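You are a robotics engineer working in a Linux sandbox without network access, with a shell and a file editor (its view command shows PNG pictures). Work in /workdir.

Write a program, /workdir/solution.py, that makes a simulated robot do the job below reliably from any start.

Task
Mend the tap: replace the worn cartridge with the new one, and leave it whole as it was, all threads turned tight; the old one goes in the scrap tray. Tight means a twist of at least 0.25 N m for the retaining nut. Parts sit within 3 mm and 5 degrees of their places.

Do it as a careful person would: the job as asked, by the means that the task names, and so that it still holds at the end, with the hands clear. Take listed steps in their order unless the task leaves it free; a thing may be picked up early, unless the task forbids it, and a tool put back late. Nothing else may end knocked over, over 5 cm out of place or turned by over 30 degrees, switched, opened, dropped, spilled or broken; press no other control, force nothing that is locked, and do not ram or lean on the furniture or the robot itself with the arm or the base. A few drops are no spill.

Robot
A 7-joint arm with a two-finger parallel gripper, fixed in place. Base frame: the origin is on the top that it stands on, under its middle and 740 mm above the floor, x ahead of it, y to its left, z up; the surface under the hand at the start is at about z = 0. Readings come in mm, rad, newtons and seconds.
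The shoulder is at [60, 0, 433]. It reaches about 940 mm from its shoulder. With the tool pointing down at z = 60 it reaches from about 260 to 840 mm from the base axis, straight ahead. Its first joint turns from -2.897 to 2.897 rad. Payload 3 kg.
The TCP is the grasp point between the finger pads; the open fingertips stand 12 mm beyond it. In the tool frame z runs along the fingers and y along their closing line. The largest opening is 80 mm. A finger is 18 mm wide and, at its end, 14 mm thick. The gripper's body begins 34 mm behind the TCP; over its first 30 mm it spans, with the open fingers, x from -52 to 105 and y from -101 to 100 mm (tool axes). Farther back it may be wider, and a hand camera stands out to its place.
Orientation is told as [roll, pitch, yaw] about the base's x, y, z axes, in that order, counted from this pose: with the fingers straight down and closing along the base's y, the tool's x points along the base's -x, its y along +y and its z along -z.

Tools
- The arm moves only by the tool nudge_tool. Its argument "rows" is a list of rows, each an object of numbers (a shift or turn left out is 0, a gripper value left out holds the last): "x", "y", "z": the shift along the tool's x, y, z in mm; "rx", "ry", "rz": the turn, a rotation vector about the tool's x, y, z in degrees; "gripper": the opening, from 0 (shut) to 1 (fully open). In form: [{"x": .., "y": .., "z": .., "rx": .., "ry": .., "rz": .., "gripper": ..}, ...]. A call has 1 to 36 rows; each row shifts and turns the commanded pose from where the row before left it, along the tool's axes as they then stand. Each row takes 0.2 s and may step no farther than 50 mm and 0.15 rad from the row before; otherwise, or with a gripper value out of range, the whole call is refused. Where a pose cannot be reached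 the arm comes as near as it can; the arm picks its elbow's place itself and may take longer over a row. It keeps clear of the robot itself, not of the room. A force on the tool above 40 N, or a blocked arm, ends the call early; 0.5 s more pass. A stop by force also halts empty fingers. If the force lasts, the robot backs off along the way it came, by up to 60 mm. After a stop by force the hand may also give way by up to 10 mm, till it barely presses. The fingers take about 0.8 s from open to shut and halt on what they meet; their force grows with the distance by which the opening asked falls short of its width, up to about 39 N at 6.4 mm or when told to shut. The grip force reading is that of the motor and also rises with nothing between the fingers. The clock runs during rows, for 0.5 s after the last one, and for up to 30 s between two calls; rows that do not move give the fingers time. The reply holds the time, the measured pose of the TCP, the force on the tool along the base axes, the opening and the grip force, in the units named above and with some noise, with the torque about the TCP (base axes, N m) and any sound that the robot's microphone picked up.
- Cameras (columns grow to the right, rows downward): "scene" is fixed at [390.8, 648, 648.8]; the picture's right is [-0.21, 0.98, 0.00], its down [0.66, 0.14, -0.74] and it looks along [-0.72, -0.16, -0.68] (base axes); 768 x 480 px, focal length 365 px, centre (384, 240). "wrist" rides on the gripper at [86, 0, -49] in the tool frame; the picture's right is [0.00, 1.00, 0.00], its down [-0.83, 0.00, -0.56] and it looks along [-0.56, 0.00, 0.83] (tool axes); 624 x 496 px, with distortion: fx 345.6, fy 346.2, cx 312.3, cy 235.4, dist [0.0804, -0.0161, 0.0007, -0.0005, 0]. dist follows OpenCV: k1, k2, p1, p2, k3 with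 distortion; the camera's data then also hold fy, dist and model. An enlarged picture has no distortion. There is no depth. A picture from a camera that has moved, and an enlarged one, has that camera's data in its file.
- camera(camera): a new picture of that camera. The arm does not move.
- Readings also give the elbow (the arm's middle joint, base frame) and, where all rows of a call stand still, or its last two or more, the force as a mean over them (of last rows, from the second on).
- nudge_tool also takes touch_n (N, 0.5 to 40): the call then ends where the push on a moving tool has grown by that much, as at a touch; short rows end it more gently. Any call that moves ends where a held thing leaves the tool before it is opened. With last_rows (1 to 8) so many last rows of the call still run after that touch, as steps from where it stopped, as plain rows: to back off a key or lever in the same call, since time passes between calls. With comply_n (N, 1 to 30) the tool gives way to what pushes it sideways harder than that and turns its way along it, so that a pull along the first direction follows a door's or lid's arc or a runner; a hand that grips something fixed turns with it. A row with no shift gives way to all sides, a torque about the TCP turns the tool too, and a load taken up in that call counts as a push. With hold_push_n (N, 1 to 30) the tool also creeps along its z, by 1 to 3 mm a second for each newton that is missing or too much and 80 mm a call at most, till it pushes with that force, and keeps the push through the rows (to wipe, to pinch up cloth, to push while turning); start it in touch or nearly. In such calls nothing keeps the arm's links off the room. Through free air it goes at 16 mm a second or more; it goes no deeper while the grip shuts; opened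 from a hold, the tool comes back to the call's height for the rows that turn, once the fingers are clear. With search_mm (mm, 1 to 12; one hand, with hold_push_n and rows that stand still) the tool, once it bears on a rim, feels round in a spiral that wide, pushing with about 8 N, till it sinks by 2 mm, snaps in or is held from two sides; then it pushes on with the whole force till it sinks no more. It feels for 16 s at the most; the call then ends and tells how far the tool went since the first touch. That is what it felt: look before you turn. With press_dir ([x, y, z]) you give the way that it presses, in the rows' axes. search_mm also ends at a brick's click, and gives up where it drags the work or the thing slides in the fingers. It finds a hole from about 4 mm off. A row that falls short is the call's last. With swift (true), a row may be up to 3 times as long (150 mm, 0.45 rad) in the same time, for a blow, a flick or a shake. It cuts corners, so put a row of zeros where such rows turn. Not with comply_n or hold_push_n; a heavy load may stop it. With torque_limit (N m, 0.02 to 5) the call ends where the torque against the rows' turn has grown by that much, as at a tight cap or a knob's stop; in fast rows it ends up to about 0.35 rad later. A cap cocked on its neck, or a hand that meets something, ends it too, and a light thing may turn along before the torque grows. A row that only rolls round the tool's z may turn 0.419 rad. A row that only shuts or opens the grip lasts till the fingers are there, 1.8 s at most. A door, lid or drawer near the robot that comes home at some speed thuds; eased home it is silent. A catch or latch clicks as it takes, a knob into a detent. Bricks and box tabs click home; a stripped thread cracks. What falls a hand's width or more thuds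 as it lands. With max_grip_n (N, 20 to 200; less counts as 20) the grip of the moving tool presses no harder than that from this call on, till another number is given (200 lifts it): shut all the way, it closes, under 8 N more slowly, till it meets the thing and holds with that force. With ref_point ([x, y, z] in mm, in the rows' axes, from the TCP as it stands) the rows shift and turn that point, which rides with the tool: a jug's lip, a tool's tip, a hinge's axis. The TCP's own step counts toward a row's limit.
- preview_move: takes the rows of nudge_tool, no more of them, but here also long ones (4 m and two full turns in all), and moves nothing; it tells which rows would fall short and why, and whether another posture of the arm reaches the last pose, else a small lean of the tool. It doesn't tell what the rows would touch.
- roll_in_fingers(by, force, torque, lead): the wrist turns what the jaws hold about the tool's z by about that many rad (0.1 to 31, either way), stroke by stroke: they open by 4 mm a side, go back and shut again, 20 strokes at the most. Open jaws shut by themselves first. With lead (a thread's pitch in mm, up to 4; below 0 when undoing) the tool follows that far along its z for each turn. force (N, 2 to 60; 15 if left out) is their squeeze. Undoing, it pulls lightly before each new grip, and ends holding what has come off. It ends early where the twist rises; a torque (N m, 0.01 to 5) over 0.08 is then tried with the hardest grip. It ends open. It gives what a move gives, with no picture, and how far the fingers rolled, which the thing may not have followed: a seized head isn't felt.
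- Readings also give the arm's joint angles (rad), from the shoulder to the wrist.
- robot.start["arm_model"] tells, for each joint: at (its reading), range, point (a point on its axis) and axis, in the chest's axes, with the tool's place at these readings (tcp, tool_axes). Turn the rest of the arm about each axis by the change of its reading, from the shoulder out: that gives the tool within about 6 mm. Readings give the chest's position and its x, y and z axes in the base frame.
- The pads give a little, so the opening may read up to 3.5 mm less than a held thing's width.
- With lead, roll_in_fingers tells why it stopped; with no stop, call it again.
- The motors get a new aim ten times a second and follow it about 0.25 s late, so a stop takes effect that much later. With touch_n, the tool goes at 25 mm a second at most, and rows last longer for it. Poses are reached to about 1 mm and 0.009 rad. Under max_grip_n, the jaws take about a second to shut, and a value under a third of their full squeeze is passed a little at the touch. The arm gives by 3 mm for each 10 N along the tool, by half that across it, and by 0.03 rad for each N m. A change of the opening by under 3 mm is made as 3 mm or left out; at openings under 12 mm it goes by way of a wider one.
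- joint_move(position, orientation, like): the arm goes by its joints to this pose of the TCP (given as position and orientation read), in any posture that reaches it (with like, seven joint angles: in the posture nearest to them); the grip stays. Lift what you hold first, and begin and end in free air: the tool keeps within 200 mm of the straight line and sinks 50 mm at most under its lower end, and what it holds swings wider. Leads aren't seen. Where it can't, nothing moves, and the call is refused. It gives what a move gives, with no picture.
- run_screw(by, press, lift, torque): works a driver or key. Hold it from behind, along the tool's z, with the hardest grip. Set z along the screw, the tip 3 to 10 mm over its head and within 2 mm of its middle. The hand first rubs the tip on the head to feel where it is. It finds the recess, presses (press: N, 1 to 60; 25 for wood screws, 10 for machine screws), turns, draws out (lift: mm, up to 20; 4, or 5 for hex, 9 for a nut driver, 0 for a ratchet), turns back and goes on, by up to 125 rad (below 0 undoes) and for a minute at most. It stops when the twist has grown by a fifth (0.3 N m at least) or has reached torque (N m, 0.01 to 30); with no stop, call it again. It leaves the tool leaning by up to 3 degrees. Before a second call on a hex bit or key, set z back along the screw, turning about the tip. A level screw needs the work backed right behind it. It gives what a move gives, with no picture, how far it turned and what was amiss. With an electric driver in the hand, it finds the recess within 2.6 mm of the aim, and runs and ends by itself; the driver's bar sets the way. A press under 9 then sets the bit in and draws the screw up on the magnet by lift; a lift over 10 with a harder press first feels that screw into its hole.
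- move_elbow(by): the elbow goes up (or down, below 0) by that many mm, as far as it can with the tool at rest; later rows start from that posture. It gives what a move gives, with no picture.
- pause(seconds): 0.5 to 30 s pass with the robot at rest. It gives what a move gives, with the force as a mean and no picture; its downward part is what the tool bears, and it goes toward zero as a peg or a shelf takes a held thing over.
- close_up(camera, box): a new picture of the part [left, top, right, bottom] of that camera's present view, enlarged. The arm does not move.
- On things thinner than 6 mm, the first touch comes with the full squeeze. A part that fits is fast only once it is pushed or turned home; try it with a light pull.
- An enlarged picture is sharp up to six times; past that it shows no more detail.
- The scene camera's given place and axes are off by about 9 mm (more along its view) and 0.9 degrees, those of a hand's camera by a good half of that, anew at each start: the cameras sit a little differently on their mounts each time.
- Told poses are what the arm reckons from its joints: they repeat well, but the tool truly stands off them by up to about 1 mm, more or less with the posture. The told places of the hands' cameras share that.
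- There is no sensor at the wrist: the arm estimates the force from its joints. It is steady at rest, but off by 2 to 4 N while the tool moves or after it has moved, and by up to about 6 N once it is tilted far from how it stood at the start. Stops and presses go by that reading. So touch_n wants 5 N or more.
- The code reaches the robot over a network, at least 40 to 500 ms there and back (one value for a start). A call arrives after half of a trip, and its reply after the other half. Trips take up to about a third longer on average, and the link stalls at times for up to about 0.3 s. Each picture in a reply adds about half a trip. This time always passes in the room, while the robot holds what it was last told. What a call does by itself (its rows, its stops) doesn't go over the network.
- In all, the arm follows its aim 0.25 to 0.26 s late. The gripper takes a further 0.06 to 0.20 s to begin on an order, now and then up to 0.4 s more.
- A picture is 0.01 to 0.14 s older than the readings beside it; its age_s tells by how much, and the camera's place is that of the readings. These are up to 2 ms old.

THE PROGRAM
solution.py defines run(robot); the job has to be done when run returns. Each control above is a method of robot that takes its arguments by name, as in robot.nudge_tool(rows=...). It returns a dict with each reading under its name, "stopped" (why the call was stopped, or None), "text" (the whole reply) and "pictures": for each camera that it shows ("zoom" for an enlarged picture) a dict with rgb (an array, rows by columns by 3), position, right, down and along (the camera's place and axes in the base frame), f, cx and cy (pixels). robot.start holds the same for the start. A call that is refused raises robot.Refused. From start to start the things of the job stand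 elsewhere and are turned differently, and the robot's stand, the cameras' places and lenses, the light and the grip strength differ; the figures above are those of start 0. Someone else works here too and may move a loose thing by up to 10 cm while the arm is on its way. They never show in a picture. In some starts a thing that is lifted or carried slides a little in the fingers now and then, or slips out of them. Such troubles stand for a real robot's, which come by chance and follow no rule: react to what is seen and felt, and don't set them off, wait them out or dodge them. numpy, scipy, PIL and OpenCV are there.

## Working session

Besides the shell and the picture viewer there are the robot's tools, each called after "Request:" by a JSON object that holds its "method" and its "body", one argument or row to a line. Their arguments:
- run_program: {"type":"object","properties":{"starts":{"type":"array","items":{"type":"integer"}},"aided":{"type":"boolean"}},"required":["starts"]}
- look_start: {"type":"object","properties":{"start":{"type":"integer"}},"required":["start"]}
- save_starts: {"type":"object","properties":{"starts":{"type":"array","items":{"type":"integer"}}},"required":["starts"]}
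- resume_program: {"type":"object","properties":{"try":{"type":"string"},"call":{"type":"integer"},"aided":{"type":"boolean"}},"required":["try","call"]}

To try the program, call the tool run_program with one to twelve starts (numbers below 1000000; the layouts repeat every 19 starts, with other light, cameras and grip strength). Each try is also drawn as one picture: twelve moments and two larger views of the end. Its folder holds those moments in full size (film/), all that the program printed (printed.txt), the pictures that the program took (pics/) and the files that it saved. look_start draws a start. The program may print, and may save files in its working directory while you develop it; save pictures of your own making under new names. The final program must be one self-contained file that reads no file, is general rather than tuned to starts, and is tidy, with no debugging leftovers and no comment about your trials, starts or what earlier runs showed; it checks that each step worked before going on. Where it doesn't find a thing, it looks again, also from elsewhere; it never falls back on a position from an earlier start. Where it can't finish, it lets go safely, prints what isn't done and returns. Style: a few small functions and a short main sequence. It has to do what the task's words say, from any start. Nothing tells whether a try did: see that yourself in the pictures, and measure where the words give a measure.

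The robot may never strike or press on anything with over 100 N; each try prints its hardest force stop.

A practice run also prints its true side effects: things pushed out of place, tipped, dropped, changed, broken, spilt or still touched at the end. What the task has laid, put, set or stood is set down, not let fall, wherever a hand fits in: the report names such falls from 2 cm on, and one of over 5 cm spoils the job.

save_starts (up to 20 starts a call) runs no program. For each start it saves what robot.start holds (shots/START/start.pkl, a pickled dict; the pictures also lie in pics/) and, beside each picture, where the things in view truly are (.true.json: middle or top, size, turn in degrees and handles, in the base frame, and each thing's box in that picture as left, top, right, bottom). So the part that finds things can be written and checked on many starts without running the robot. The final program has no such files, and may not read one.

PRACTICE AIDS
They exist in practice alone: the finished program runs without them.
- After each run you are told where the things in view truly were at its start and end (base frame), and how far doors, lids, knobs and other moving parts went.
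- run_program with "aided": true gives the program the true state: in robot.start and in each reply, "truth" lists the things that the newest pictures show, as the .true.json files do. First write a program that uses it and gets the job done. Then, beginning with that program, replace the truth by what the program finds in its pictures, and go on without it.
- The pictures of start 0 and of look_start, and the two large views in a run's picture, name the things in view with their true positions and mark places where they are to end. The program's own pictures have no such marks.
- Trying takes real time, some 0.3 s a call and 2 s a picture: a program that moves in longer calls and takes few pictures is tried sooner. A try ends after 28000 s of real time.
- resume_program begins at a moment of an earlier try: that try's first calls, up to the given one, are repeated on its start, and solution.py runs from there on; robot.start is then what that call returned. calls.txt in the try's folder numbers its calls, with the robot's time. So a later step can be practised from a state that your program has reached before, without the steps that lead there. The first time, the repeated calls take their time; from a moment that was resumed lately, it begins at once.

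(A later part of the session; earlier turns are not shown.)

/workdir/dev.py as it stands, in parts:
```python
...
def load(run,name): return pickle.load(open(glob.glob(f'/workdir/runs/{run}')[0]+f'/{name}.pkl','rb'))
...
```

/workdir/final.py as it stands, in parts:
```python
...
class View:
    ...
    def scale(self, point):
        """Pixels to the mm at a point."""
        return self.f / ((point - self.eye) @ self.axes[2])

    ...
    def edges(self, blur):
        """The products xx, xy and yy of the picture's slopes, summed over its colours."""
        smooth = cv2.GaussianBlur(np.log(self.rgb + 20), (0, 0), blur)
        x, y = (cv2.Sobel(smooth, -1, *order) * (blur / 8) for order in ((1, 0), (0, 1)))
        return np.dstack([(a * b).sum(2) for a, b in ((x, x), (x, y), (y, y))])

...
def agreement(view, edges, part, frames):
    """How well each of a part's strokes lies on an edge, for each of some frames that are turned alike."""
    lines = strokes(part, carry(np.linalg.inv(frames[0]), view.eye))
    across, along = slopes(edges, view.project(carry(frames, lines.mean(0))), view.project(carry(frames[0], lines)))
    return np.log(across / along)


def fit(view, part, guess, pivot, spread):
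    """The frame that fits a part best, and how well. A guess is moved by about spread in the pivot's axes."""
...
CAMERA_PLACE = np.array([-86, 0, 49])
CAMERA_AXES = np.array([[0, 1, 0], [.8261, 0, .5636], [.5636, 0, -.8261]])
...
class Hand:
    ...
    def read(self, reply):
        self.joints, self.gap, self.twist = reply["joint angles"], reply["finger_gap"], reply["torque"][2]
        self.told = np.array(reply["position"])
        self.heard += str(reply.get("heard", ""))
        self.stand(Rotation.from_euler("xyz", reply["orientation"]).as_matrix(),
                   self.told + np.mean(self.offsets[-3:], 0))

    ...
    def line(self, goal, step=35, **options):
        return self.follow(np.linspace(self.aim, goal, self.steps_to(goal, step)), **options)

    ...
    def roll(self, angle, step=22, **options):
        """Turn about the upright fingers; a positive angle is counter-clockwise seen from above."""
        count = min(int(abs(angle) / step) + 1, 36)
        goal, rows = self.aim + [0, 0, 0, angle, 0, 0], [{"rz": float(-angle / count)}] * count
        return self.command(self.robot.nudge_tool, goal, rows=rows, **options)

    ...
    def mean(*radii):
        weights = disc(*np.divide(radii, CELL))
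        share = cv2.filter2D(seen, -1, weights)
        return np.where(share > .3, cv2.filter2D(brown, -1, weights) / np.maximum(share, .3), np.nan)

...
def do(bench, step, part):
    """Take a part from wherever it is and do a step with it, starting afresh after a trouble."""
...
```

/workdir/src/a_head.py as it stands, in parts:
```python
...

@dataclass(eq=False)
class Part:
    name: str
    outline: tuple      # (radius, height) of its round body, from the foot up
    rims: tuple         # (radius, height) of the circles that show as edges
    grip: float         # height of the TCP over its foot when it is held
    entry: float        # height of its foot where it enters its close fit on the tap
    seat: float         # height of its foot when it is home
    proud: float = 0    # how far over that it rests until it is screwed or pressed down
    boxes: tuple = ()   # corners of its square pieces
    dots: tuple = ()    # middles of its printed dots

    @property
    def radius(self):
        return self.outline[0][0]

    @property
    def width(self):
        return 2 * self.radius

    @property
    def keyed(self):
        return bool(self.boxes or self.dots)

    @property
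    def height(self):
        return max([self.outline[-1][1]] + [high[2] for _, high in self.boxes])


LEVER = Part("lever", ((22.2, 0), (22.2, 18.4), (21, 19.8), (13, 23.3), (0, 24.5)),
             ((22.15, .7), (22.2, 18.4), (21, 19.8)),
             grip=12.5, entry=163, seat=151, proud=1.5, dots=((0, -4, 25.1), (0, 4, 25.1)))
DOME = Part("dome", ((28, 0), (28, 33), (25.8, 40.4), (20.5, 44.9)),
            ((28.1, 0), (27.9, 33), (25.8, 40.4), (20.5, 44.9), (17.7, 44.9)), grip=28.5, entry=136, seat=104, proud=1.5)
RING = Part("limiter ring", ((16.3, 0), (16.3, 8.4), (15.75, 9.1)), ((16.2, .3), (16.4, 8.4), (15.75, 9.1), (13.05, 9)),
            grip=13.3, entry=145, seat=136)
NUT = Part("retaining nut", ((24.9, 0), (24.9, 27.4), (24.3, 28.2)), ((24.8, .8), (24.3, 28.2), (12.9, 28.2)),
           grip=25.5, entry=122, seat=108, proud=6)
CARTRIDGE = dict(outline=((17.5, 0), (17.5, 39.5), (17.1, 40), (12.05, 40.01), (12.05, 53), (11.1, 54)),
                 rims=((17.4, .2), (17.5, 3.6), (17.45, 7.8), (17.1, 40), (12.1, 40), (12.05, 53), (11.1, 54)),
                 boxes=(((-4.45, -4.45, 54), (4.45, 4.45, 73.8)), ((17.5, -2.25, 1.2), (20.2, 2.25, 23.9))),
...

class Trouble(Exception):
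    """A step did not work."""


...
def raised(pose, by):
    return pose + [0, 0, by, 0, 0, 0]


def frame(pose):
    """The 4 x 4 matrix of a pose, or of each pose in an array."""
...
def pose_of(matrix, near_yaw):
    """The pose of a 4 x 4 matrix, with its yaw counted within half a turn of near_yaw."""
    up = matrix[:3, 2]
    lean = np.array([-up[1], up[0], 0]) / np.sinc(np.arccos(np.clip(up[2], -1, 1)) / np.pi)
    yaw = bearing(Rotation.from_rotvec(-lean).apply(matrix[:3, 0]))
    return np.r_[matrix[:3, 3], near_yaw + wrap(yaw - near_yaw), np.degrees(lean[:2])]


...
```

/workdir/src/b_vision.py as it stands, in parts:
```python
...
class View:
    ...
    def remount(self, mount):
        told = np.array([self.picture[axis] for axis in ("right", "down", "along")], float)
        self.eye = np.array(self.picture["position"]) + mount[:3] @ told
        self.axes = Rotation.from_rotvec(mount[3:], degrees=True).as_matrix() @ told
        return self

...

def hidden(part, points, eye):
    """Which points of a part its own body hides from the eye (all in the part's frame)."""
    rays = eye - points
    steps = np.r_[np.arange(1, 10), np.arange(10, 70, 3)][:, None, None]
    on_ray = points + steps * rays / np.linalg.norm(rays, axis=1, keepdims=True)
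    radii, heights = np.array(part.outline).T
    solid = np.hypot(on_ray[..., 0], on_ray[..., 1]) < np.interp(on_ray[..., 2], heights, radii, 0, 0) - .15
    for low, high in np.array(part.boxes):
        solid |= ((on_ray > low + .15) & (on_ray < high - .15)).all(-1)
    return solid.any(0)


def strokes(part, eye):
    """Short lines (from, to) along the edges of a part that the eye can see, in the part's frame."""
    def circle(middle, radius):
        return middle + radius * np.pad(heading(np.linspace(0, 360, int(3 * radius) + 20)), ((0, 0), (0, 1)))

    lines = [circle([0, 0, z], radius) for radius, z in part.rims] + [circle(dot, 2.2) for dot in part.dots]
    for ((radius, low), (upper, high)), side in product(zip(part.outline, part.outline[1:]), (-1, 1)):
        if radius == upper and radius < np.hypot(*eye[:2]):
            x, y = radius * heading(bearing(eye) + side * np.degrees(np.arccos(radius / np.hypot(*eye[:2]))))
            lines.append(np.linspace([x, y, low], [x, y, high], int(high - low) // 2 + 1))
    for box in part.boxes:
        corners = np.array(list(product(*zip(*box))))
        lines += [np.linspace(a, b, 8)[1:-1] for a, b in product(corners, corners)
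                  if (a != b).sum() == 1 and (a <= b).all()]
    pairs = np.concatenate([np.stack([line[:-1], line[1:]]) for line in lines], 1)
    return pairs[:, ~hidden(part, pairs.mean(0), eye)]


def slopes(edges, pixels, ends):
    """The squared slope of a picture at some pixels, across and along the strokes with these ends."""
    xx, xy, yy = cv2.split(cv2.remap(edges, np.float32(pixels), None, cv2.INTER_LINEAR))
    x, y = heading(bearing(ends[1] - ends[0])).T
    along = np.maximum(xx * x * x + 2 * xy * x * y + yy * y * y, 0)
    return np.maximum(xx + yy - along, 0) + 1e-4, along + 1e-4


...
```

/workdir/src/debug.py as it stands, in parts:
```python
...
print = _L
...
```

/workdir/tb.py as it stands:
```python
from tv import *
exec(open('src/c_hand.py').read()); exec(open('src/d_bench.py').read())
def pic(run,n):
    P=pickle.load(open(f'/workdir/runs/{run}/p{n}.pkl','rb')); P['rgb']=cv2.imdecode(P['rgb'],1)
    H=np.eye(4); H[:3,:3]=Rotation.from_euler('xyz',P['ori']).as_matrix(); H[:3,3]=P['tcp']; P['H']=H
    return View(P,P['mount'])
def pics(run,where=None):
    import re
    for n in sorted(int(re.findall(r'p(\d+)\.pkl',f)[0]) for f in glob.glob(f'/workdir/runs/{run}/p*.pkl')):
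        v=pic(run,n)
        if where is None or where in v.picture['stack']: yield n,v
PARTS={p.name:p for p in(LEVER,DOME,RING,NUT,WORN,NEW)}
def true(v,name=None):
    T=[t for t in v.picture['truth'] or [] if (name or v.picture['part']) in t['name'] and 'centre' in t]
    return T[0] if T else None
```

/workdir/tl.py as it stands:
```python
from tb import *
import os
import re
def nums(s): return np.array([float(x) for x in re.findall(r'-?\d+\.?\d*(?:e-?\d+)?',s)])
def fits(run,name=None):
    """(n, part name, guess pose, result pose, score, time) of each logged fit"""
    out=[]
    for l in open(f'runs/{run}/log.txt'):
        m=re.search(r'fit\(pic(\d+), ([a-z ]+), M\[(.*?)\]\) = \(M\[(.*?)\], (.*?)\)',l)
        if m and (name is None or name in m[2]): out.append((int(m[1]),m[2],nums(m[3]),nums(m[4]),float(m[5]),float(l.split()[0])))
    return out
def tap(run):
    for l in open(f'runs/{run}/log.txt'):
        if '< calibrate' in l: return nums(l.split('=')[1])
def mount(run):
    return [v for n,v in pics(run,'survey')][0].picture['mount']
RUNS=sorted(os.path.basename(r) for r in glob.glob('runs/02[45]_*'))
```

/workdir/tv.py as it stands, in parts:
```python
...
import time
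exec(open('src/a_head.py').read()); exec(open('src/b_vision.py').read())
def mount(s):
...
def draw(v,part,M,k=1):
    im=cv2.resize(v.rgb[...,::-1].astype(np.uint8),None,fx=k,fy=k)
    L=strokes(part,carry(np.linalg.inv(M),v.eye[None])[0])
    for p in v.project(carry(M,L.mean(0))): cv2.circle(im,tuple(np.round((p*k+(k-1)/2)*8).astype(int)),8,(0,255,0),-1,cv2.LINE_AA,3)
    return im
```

View /workdir/tmp/a.png

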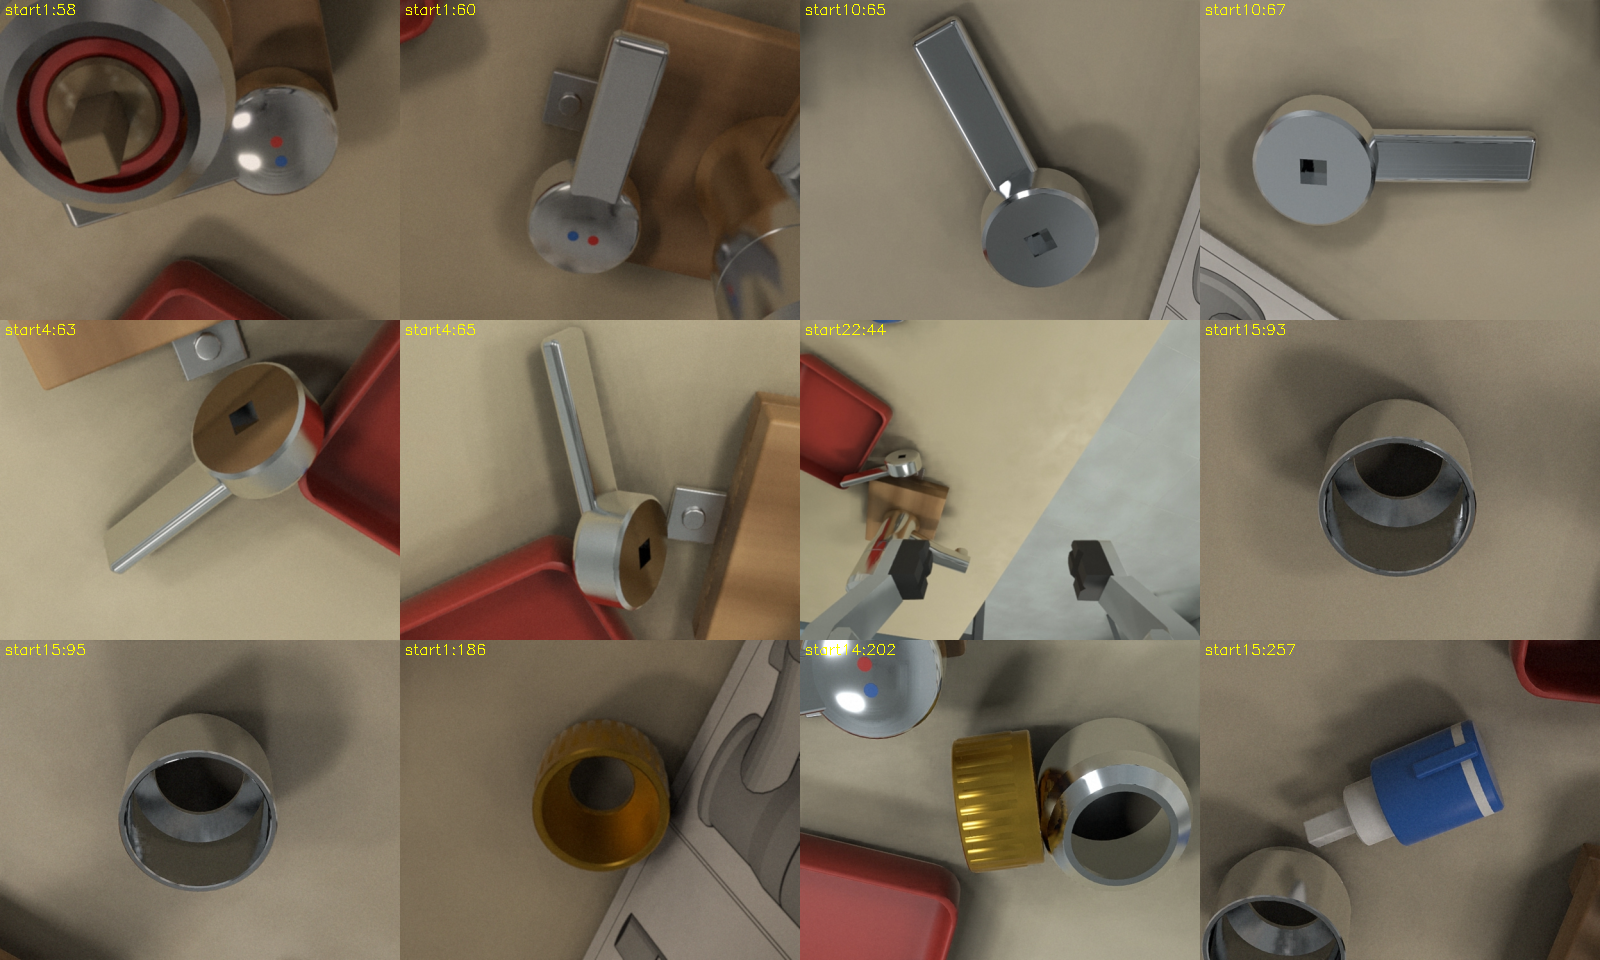

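```bash
cd /workdir; cp -r src tmp/src_v2
python3 - <<'E'
import re
s=open('src/a_head.py').read()
a=s.index('@dataclass'); b=s.index('class Trouble')
s=s[:a]+'''@dataclass(eq=False)
class Part:
    name: str
    outline: tuple      # (radius, height) all round the section of its round body
    rims: tuple         # (radius, height) of the circles that show as edges
    grip: float         # height of the TCP over its foot when it is held
    entry: float        # height of its foot where it enters its close fit on the tap
    seat: float         # height of its foot when it is home
    proud: float = 0    # how far over that it rests until it is screwed or pressed down
    boxes: tuple = ()   # its square pieces: x from, to, half width, z from, to, rise along x
    dots: tuple = ()    # middles of its printed dots

    def __post_init__(self):
        outline = np.array(self.outline, float)
        section = np.vstack([np.linspace(a, b, int(np.hypot(*(b - a)) / 2.2) + 2)[:-1]
                             for a, b in zip(outline, np.roll(outline, -1, 0))] + [outline[0]])
        self.mesh = lathe(section)
        self.normals = np.cross(self.mesh[1:, 1:] - self.mesh[:-1, :-1], self.mesh[1:, :-1] - self.mesh[:-1, 1:])
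        self.solid = cv2.erode(cv2.fillPoly(np.zeros((600, 300), np.uint8), [np.int32(outline * 10 + 3)], 1), np.ones((5, 5)))
        lines = list(lathe(np.array(self.rims))) + [dot + lathe(np.array([[2.2, 0]]))[0, ::3] for dot in self.dots]
        for back, front, side, low, high, rise in self.boxes:
            corners = np.array(list(product((back, front), (-side, side), (low, high))))
            lines += [np.linspace(a, b, int((b - a).sum() / 2.2) + 3)[1:-1] @ [[1, 0, rise], [0, 1, 0], [0, 0, 1]]
                      for a, b in product(corners, corners) if (a != b).sum() == 1 and (a <= b).all()]
        self.lines = np.concatenate([[line[:-1], line[1:]] for line in lines], 1)
        self.skin = np.vstack([self.mesh[:, ::3].reshape(-1, 3), *self.lines])
        self.radius, self.height = outline[:, 0].max(), self.skin[:, 2].max()
        self.width, self.keyed = 2 * self.radius, bool(self.boxes)

    def inside(self, points):
        x, y, z = np.moveaxis(points, -1, 0)
        solid = self.solid[np.clip(z * 10 + 3.5, 0, 599).astype(int), np.clip(np.hypot(x, y) * 10 + 3.5, 5, 299).astype(int)] > 0
        for back, front, side, low, high, rise in self.boxes:
            solid |= (x > back + .15) & (x < front - .15) & (abs(y) < side - .15) & (abs(z - rise * x - (low + high) / 2) < (high - low) / 2 - .15)
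        return solid


def lathe(section):
    """The circles of points that some (radius, height) sweep round the z axis."""
    angles = np.linspace(0, 2 * np.pi, 73)
    return np.stack(np.broadcast_arrays(section[:, :1] * np.cos(angles), section[:, :1] * np.sin(angles), section[:, 1:]), -1)


LEVER = Part("lever", ((0, 0), (21.2, 0), (22.25, 1.2), (22.25, 17.6), (21.7, 19), (20.6, 19.9), (13, 23.3), (0, 24.5)),
             ((21.2, 0), (22.25, 1.2)), grip=12.5, entry=163, seat=151, proud=1.5,
             boxes=((14, 82, 10, 15, 21, .12), (-5, 5, 5, 0, .1, 0)), dots=((0, -4, 25.1), (0, 4, 25.1)))
DOME = Part("dome", ((26.2, 0), (28, 0), (28, 33), (25.8, 40.4), (20.5, 44.9), (17.7, 44.9), (17.7, 43), (26.2, 33)),
            ((26.2, 0), (28.1, 0), (27.9, 33), (25.8, 40.4), (20.5, 44.9), (17.7, 44.9)), grip=28.5, entry=136, seat=104, proud=1.5)
RING = Part("limiter ring", ((13, 0), (15.75, 0), (16.35, .7), (16.35, 8.4), (15.75, 9.1), (13, 9.1)),
            ((13.05, 0), (16.2, .3), (15.75, 9.1), (13.05, 9)), grip=13.3, entry=145, seat=136)
NUT = Part("retaining nut", ((21.3, 0), (24.3, 0), (24.9, .8), (24.9, 27.4), (24.3, 28.2), (12.9, 28.2), (12.9, 24), (21.3, 24)),
           ((21.3, 0), (24.8, .8), (24.3, 28.2), (12.9, 28.2), (12.9, 24)), grip=25.5, entry=122, seat=108, proud=6)
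CARTRIDGE = dict(outline=((0, 0), (17.5, 0), (17.5, 39.5), (17.1, 40), (12.05, 40), (12.05, 53), (11.1, 54), (0, 54)),
                 rims=((17.4, .2), (17.5, 3.6), (17.45, 7.8), (17.1, 40), (12.1, 40), (12.05, 53), (11.1, 54)),
                 boxes=((-4.45, 4.45, 4.45, 54, 73.8, 0), (17.5, 20.2, 2.25, 1.2, 23.9, 0)), grip=40.3, entry=117, seat=92)
WORN, NEW = Part("worn cartridge", **CARTRIDGE), Part("new cartridge", **CARTRIDGE)


'''+s[b:]
open('src/a_head.py','w').write(s)
s=open('src/b_vision.py').read()
a=s.index('def hidden'); b=s.index('def slopes')
s=s[:a]+'''def strokes(part, eye):
    """Short lines (from, to) along the edges and contours of a part that the eye can see, in the part's frame."""
    mesh = part.mesh[:-1, :-1]
    facing = (part.normals * (eye - mesh)).sum(-1) > 0
    lines = [part.lines]
    for axis, ends in enumerate((part.mesh[:-1, 1:], part.mesh[1:, :-1])):
        contour = (facing != np.roll(facing, 1, axis)) & (np.hypot(mesh[..., 0], mesh[..., 1]) > 5)
        lines.append([mesh[contour], ends[contour]])
    lines = np.concatenate(lines, 1)
    rays = eye - lines.mean(0)
    steps = np.r_[np.arange(1, 10), np.arange(10, 70, 2)][:, None, None] / np.linalg.norm(rays, axis=1, keepdims=True)
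    return lines[:, ~part.inside(lines.mean(0) + steps * rays).any(0)]


'''+s[b:]
open('src/b_vision.py','w').write(s)
E
cat > t18.py <<'E'
from tl import *
D=pickle.load(open('tmp/drops.pkl','rb'))
ims=[]
for run in ['025_start20','025_start23']:
    t=tap(run); m=mount(run); M=frame(raised(t,LEVER.seat))
    vs=[v.remount(m) for n,v in pics(run,'calibrate')]
    for v in vs[1::2]: ims.append(cv2.resize(draw(v,LEVER,M),(480,384)))
cv2.imwrite('tmp/a.png',np.vstack([np.hstack(ims[:4]),np.hstack(ims[4:8])]))
t0=time.time(); 
for _ in range(20): L=strokes(LEVER,np.array([100,50,200.]))
print((time.time()-t0)/20,L.shape)
E
python3 t18.py
```

```text
0.0007848381996154785 (2, 267, 3)
```

View /workdir/tmp/a.png

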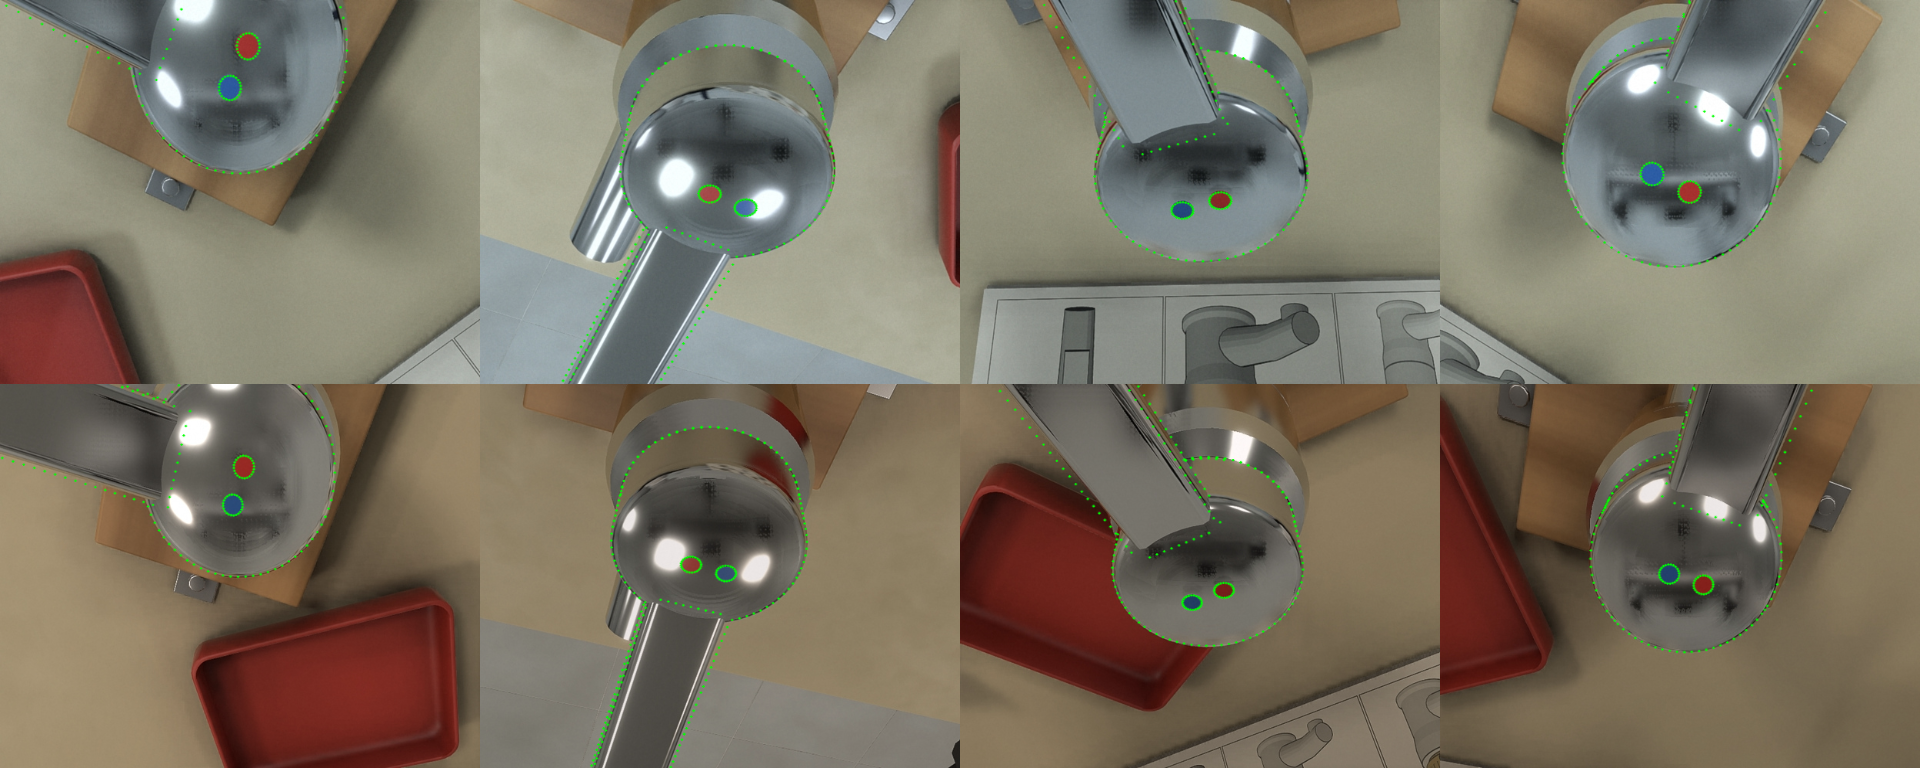

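```bash
cd /workdir; cat > t19.py <<'E'
from tl import *
from scipy.optimize import minimize
data=[]
for run in RUNS[:12]:
    t=tap(run); m=mount(run); M=frame(raised(t,LEVER.seat))
    for n,v in pics(run,'calibrate'):
        v.remount(m); data.append((v,v.edges(max(1,.25*v.scale(M[:3,3]))),M)); v.rgb=None; v.picture=None
def mk(p):
    r0,r1,z1,r2,z2,r3,z3,side,lo,hi,rise=p
    return Part("l",((0,0),(r0,0),(r1,z1),(r1,z2),(r1-.4,(z2*.35+z3*.65)),(r3,z3),(13,23.3),(0,24.5)),((r0,0),(r1,z1)),0,0,0,boxes=((14,82,side,lo,hi,rise/50),))
def sc(p):
    P=mk(p); return np.mean([agreement(v,e,P,M[None]).mean() for v,e,M in data])
p=np.array([21.2,22.25,1.2,0,17.6,20.6,19.9,9.3,15.5,20.5,6])
print(sc(p))
for step in (.6,.3,.15):
  for rep in range(2):
    for i in (0,1,2,4,5,6,7,8,9,10):
        c=[p+d*step*np.eye(11)[i] for d in (-1,0,1)]; p=c[np.argmax([sc(q) for q in c])]
    print(step,p.round(2),sc(p))
E
time python3 t19.py
```

```text
2.3577145564855737
0.6 [21.8  22.25  1.2   0.   18.2  21.2  19.9   8.7  16.1  19.9   5.4 ] 2.697703131151709
0.6 [21.8  22.25  1.2   0.   17.6  21.2  19.9   8.1  16.1  19.9   5.4 ] 2.7340828195916225
0.3 [21.8  22.25  0.9   0.   17.9  21.2  19.9   8.1  16.4  19.9   5.7 ] 2.7487307200713986
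0.3 [21.8  22.25  0.9   0.   17.6  21.2  19.9   8.1  16.1  19.6   6.  ] 2.765661466079576
0.15 [21.8  22.25  0.9   0.   17.6  21.35 19.9   8.25 16.1  19.6   6.15] 2.774747858273509
0.15 [21.8  22.25  0.9   0.   17.6  21.35 19.9   8.25 15.95 19.45  6.3 ] 2.783028871780069
real	0m25.290s
user	0m23.074s
sys	0m0.604s
```

```bash
cd /workdir; python3 - <<'E'
s=open('src/a_head.py').read()
s=s.replace('''((0, 0), (21.2, 0), (22.25, 1.2), (22.25, 17.6), (21.7, 19), (20.6, 19.9), (13, 23.3), (0, 24.5)),
             ((21.2, 0), (22.25, 1.2)), grip''','''((0, 0), (21.6, 0), (22.25, .9), (22.25, 17.6), (21.9, 19), (21.2, 19.9), (13, 23.3), (0, 24.5)),
             ((21.6, 0), (22.25, .9)), grip''').replace('(14, 82, 10, 15, 21, .12)','(16, 81, 8.4, 16, 19.6, .125)')
open('src/a_head.py','w').write(s)
E
cat > t20.py <<'E'
from tl import *
import sys
for name in sys.argv[1:]:
  part=PARTS[[k for k in PARTS if name in k][0]]; R=[]; ims=[]
  for run in RUNS:
    for n,nm,g,r,s,t in fits(run,name):
        v=pic(run,n)
        if v.picture['stack'][2:4]!=['measure','set_down']: continue
        axes=np.array([v.picture[a] for a in ("right","down","along")]).T@CAMERA_AXES; H=np.eye(4); H[:3,:3]=axes; H[:3,3]=v.picture['position']-axes@CAMERA_PLACE
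        G=frame(g); M,sc=fit(v,part,G,H,[3,.5,7,6*part.keyed,.5,5])
        d=pose_of(np.linalg.inv(G)@M,0) ; dh=H[:3,:3].T@(M[:3,3]-G[:3,3]); do=H[:3,:3].T@(r[:3]-g[:3])
        rot=Rotation.from_matrix(H[:3,:3].T@M[:3,:3]@G[:3,:3].T@H[:3,:3]).as_rotvec(degrees=True)
        print(run[4:],n,dh.round(1),rot.round(1),round(sc,2),'| old',do.round(1),s); ims.append(cv2.resize(draw(v,part,M),(400,320)))
  ims=(ims+[ims[0]*0]*12)[:12]; cv2.imwrite('tmp/a.png',np.vstack([np.hstack(ims[i:i+4]) for i in (0,4,8)]))
E
time python3 t20.py dome ring nut worn lever
```

```text
Traceback (most recent call last):
  File "/workdir/t20.py", line 14, in <module>
    ims=(ims+[ims[0]*0]*12)[:12]; cv2.imwrite('tmp/a.png',np.vstack([np.hstack(ims[i:i+4]) for i in (0,4,8)]))
              ~~~^^^
IndexError: list index out of range

real	0m0.421s
user	0m0.532s
sys	0m0.028s
```

View /workdir/tmp/a.png

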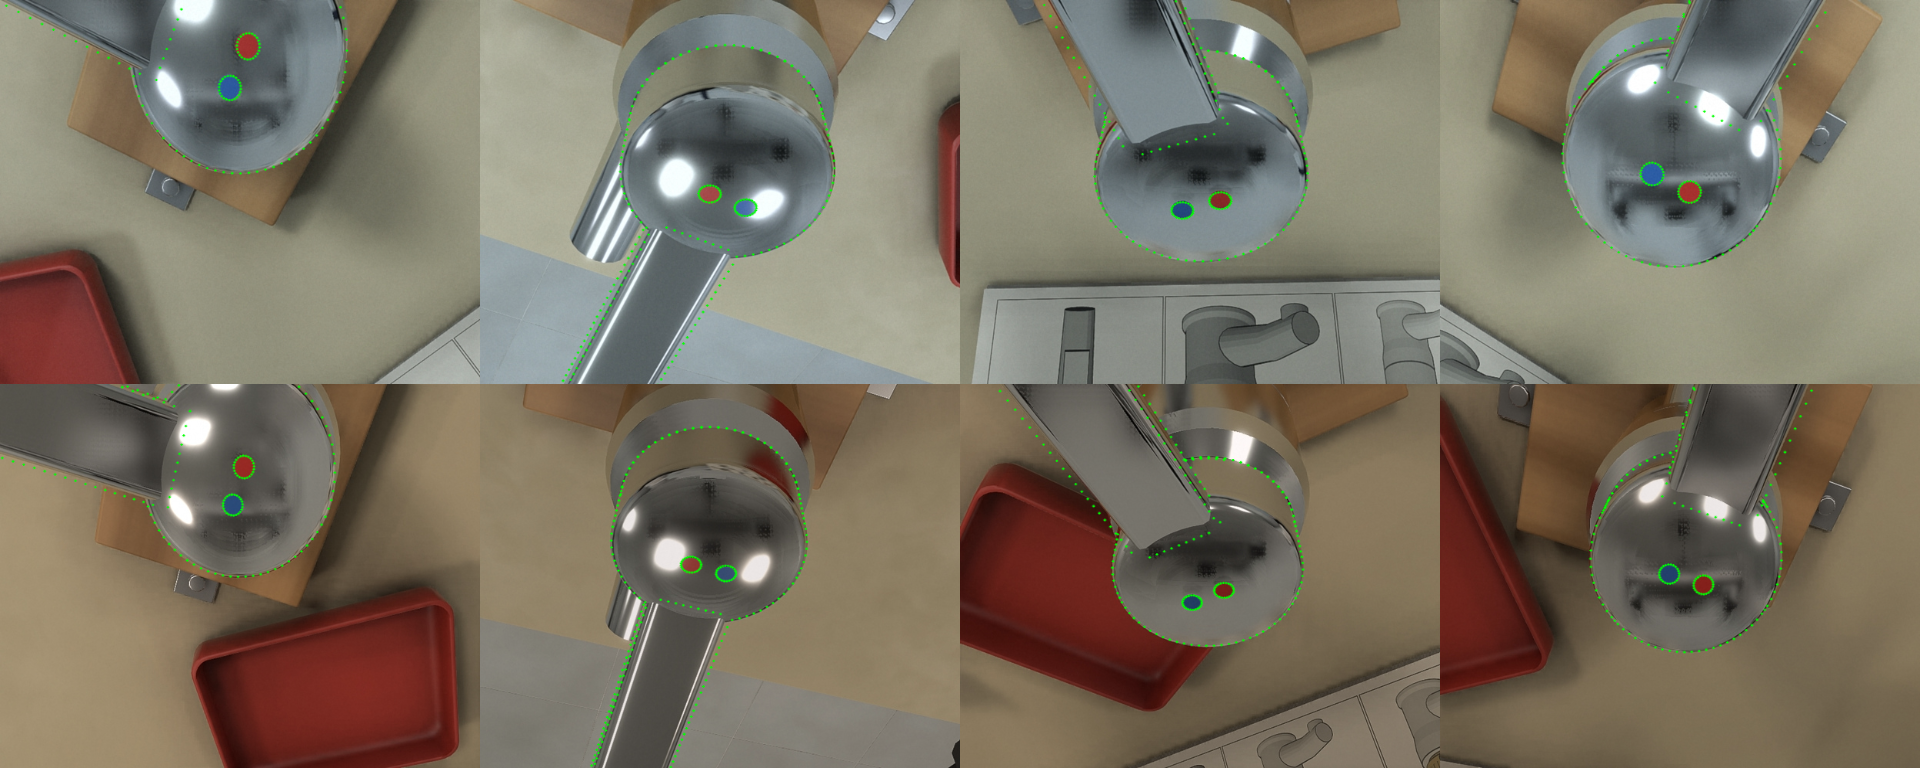

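```bash
cd /workdir; python3 -c "
from tl import *
for n,nm,g,r,s,t in fits('025_start20','dome'): print(n,pic('025_start20',n).picture['stack'])
"
```

```text
60 ['look', 'close_look', 'measure', 'g', 'set_down']
524 ['look', 'close_look', 'sight_standing', 'g', 'locate']
528 ['look', 'close_look', 'lift', 'g', 'pick_up']
534 ['look', 'close_look', 'sight_standing', 'g', 'locate']
538 ['look', 'close_look', 'lift', 'g', 'pick_up']
543 ['look', 'close_look', 'measure', 'g', 'lift']
546 ['look', 'close_look', 'measure', 'g', 'insert']
549 ['look', 'close_look', 'measure', 'g', 'insert']
560 ['look', 'close_look', 'height_on_tap', 'g', 'refit']
```

```bash
cd /workdir; sed -i "s/v.picture\['stack'\]\[2:4\]!=\['measure','set_down'\]/v.picture['stack'][2::2]!=['measure','set_down']/" t20.py; time python3 t20.py dome ring nut worn lever
```

```text
start19 60 [ 0.5 -0.2  0. ] [-0.1 -0.6  0. ] 2.27 | old [ 0.5 -0.2  0. ] 2.54
start20 60 [ 1.1 -0.2 -0.3] [-0.1 -0.8  0. ] 2.57 | old [ 1.1 -0.2 -0.3] 2.8
start23 63 [ 1.2 -0.3 -0.2] [-0.1 -0.3 -0. ] 3.27 | old [ 1.3 -0.3 -0.2] 3.37
start25 61 [ 0.9 -0.  -0.1] [0.  0.3 0. ] 2.51 | old [ 0.9 -0.1 -0. ] 2.71
start27 62 [ 1.2 -0.1  0. ] [-0.1 -0.5  0. ] 3.32 | old [ 1.2 -0.1  0. ] 3.43
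start29 66 [ 0.4 -0.1  0. ] [-0.1 -0.5  0. ] 2.4 | old [ 0.4 -0.1  0.1] 2.53
start30 59 [ 0.6 -0.1 -0.1] [ 0.  -0.4 -0. ] 3.49 | old [ 0.6 -0.1 -0.1] 3.74
start31 71 [ 0.8 -0.1 -0.3] [-0.  -0.6 -0. ] 2.49 | old [ 0.8 -0.1 -0.2] 2.71
start32 61 [ 0.5 -0.3  0.1] [-0.1 -0.4 -0. ] 3.31 | old [ 0.6 -0.2  0.1] 3.4
start34 65 [ 0.9  0.2 -0.5] [-0.2 -0.4 -0. ] 3.39 | old [ 0.8  0.2 -0.5] 3.37
start19 78 [ 0.2 -0.1  0.8] [-0.2 -0.6  0. ] 4.45 | old [-0.1 -0.1  0.9] 3.82
start20 76 [ 0.2 -0.2  0.1] [-0.1 -0.6 -0. ] 4.55 | old [-0.1 -0.2 -8.3] 1.69
start20 101 [-0.   0.   0.1] [ 0.1 -0.3 -0. ] 4.38 | old [-0.1  0.   0.1] 3.63
start23 80 [ 0.3 -0.1  0.2] [-0.  -0.3  0. ] 4.84 | old [ 0.2 -0.1  0.3] 4.0
start25 77 [0.3 0.1 0.1] [ 0.1 -0.1  0. ] 4.5 | old [0.2 0.1 0.2] 3.82
start27 80 [1.4 0.  0.5] [ 0.  -0.4 -0. ] 5.11 | old [1.2 0.1 0.6] 4.27
start29 83 [ 0.6 -0.1 -0.1] [-0.  -0.3 -0. ] 4.43 | old [ 0.4 -0.1 -0.1] 3.8
start30 75 [ 0.2 -0.2  0.4] [ 0.  -0.5 -0. ] 4.6 | old [ 0.1 -0.1  0.4] 3.84
start31 87 [ 0.1 -0.3 -0.5] [ 0.1 -0.5 -0. ] 4.45 | old [-0.  -0.2 -0.4] 3.59
start32 79 [ 0.5 -0.1  0.3] [-0.  -0.5 -0. ] 4.17 | old [ 0.2 -0.   0.4] 3.77
start34 81 [ 0.8  0.2 -0.8] [-0.  -0.7 -0. ] 4.91 | old [ 0.3  0.2 -0.6] 3.85
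start19 140 [ 1.6 -0.2  0.7] [ 0.1 -0.1 -0. ] 4.02 | old [ 1.5 -0.2  0.7] 4.45
start20 163 [ 1.  -0.  -1.1] [ 0.3 -0.5 -0. ] 4.31 | old [ 0.9 -0.  -1.1] 4.88
start23 135 [-1.  -0.2  0.1] [-0.1 -0.9  0. ] 3.91 | old [-1.2 -0.2  0. ] 4.19
start25 138 [-0.3  0.1 -0. ] [-0.  -0.6  0. ] 3.88 | old [-0.4  0.1 -0. ] 4.16
start27 139 [-0.9 -0.   0.1] [-0.  -0.2  0. ] 4.69 | old [-1.  -0.   0.1] 5.33
start29 137 [ 0.2 -0.1  0.4] [ 0.1 -0.1  0. ] 3.73 | old [ 0.1 -0.1  0.4] 4.22
start30 129 [-0.4 -0.  -3. ] [ 0.3 -0.2  0. ] 3.85 | old [-0.6 -0.1 -3. ] 3.86
start31 149 [ 1.  -0.2 -0.6] [ 0.1 -0.2 -0. ] 4.0 | old [ 0.9 -0.2 -0.6] 4.24
start32 140 [ 2.2 -0.1  0.4] [-0.1  0.6 -0. ] 4.18 | old [ 2.  -0.1  0.5] 4.52
start34 140 [0.3 0.4 0.4] [ 0.4 -2.  -0. ] 4.62 | old [0.2 0.4 0.4] 4.99
start19 160 [ 0.4 -0.1  0.2] [-0.1 -0.  -1.1] 2.91 | old [ 0.3 -0.1  0.2] 2.96
start20 184 [ 0.7 -0.3 -0.2] [-0.2  0.2 -1.4] 2.77 | old [ 0.6 -0.3 -0.2] 2.81
start23 155 [ 0.5 -0.2  0.1] [ 0.1  0.2 -0.6] 3.46 | old [ 0.3 -0.1  0.1] 3.2
start25 158 [ 0.9  0.2 -5.4] [ 0.1  0.5 -1.1] 2.87 | old [ 0.8  0.2 -5.4] 2.85
start27 157 [ 0.7 -0.1  0.3] [-0.1 -0.  -0.8] 3.71 | old [ 0.5 -0.1  0.3] 3.49
start29 158 [ 0.2 -0.  -0.2] [-0.1  0.4 -1.3] 2.98 | old [ 0.  -0.  -0.1] 2.79
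start31 171 [ 0.2  0.  -0. ] [ 0.1  0.4 -0.5] 2.84 | old [ 0.  0. -0.] 2.93
start32 161 [ 0.4 -0.2 -0. ] [-0.1  0.2 -1.1] 3.37 | old [ 0.3 -0.2  0. ] 3.16
start34 158 [ 0.5  0.2 -0. ] [ 0.   0.2 -0.5] 3.64 | old [ 0.4  0.1 -0. ] 3.51
start19 43 [-0.5 -0.2 -0.5] [-0.1  3.6 -1.6] 2.41 | old [ 0.7 -0.6 -0.6] 3.04
start21 45 [ 1.9  0.2 -0.6] [-0.  -1.7 -0.4] 2.03 | old [ 2.7  0.3 -0.8] 2.77
start20 43 [ 1.7 -0.3 -1.1] [-0.6 -0.8 -0.6] 2.18 | old [ 1.5 -0.3 -1. ] 2.86
start23 45 [ 1.7 -0.5 -1.1] [-0.8  0.1  1. ] 2.17 | old [ 2.6 -0.1 -1. ] 2.68
start25 44 [ 1.1  0.3 -1.1] [ 0.3  0.2 -0.1] 2.6 | old [ 1.5  0.3 -1.1] 2.66
start27 44 [ 1.5 -0.1 -0.6] [-0.1 -0.6  0.4] 2.79 | old [ 2.2 -0.  -0.7] 3.03
start29 49 [ 1.5 -0.2 -0.1] [-0.2 -2.1 -0.8] 2.23 | old [ 1.2  0.2 -0.1] 2.72
start30 43 [ 1.  -0.  -0.6] [ 0.2 -0.5  1.7] 2.43 | old [ 0.8  0.3 -0.6] 2.98
start31 54 [ 1.5 -0.2 -0.6] [ 0.1 -1.5  1.1] 2.07 | old [ 1.  -0.1 -0.3] 2.61
start32 44 [ 0.2 -0.1 -0.3] [-0.1  1.8 -2.6] 2.77 | old [ 1.6  0.  -0.4] 2.82
start33 44 [ 0.4 -0.  -0.2] [-0.1  2.6  5.2] 1.14 | old [ 0.1 -0.   0.1] 1.72
start34 48 [ 1.   0.2 -0.6] [-0.   0.1  2.1] 2.88 | old [ 2.   0.3 -0.8] 2.87
real	0m18.864s
user	0m18.277s
sys	0m1.103s
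```

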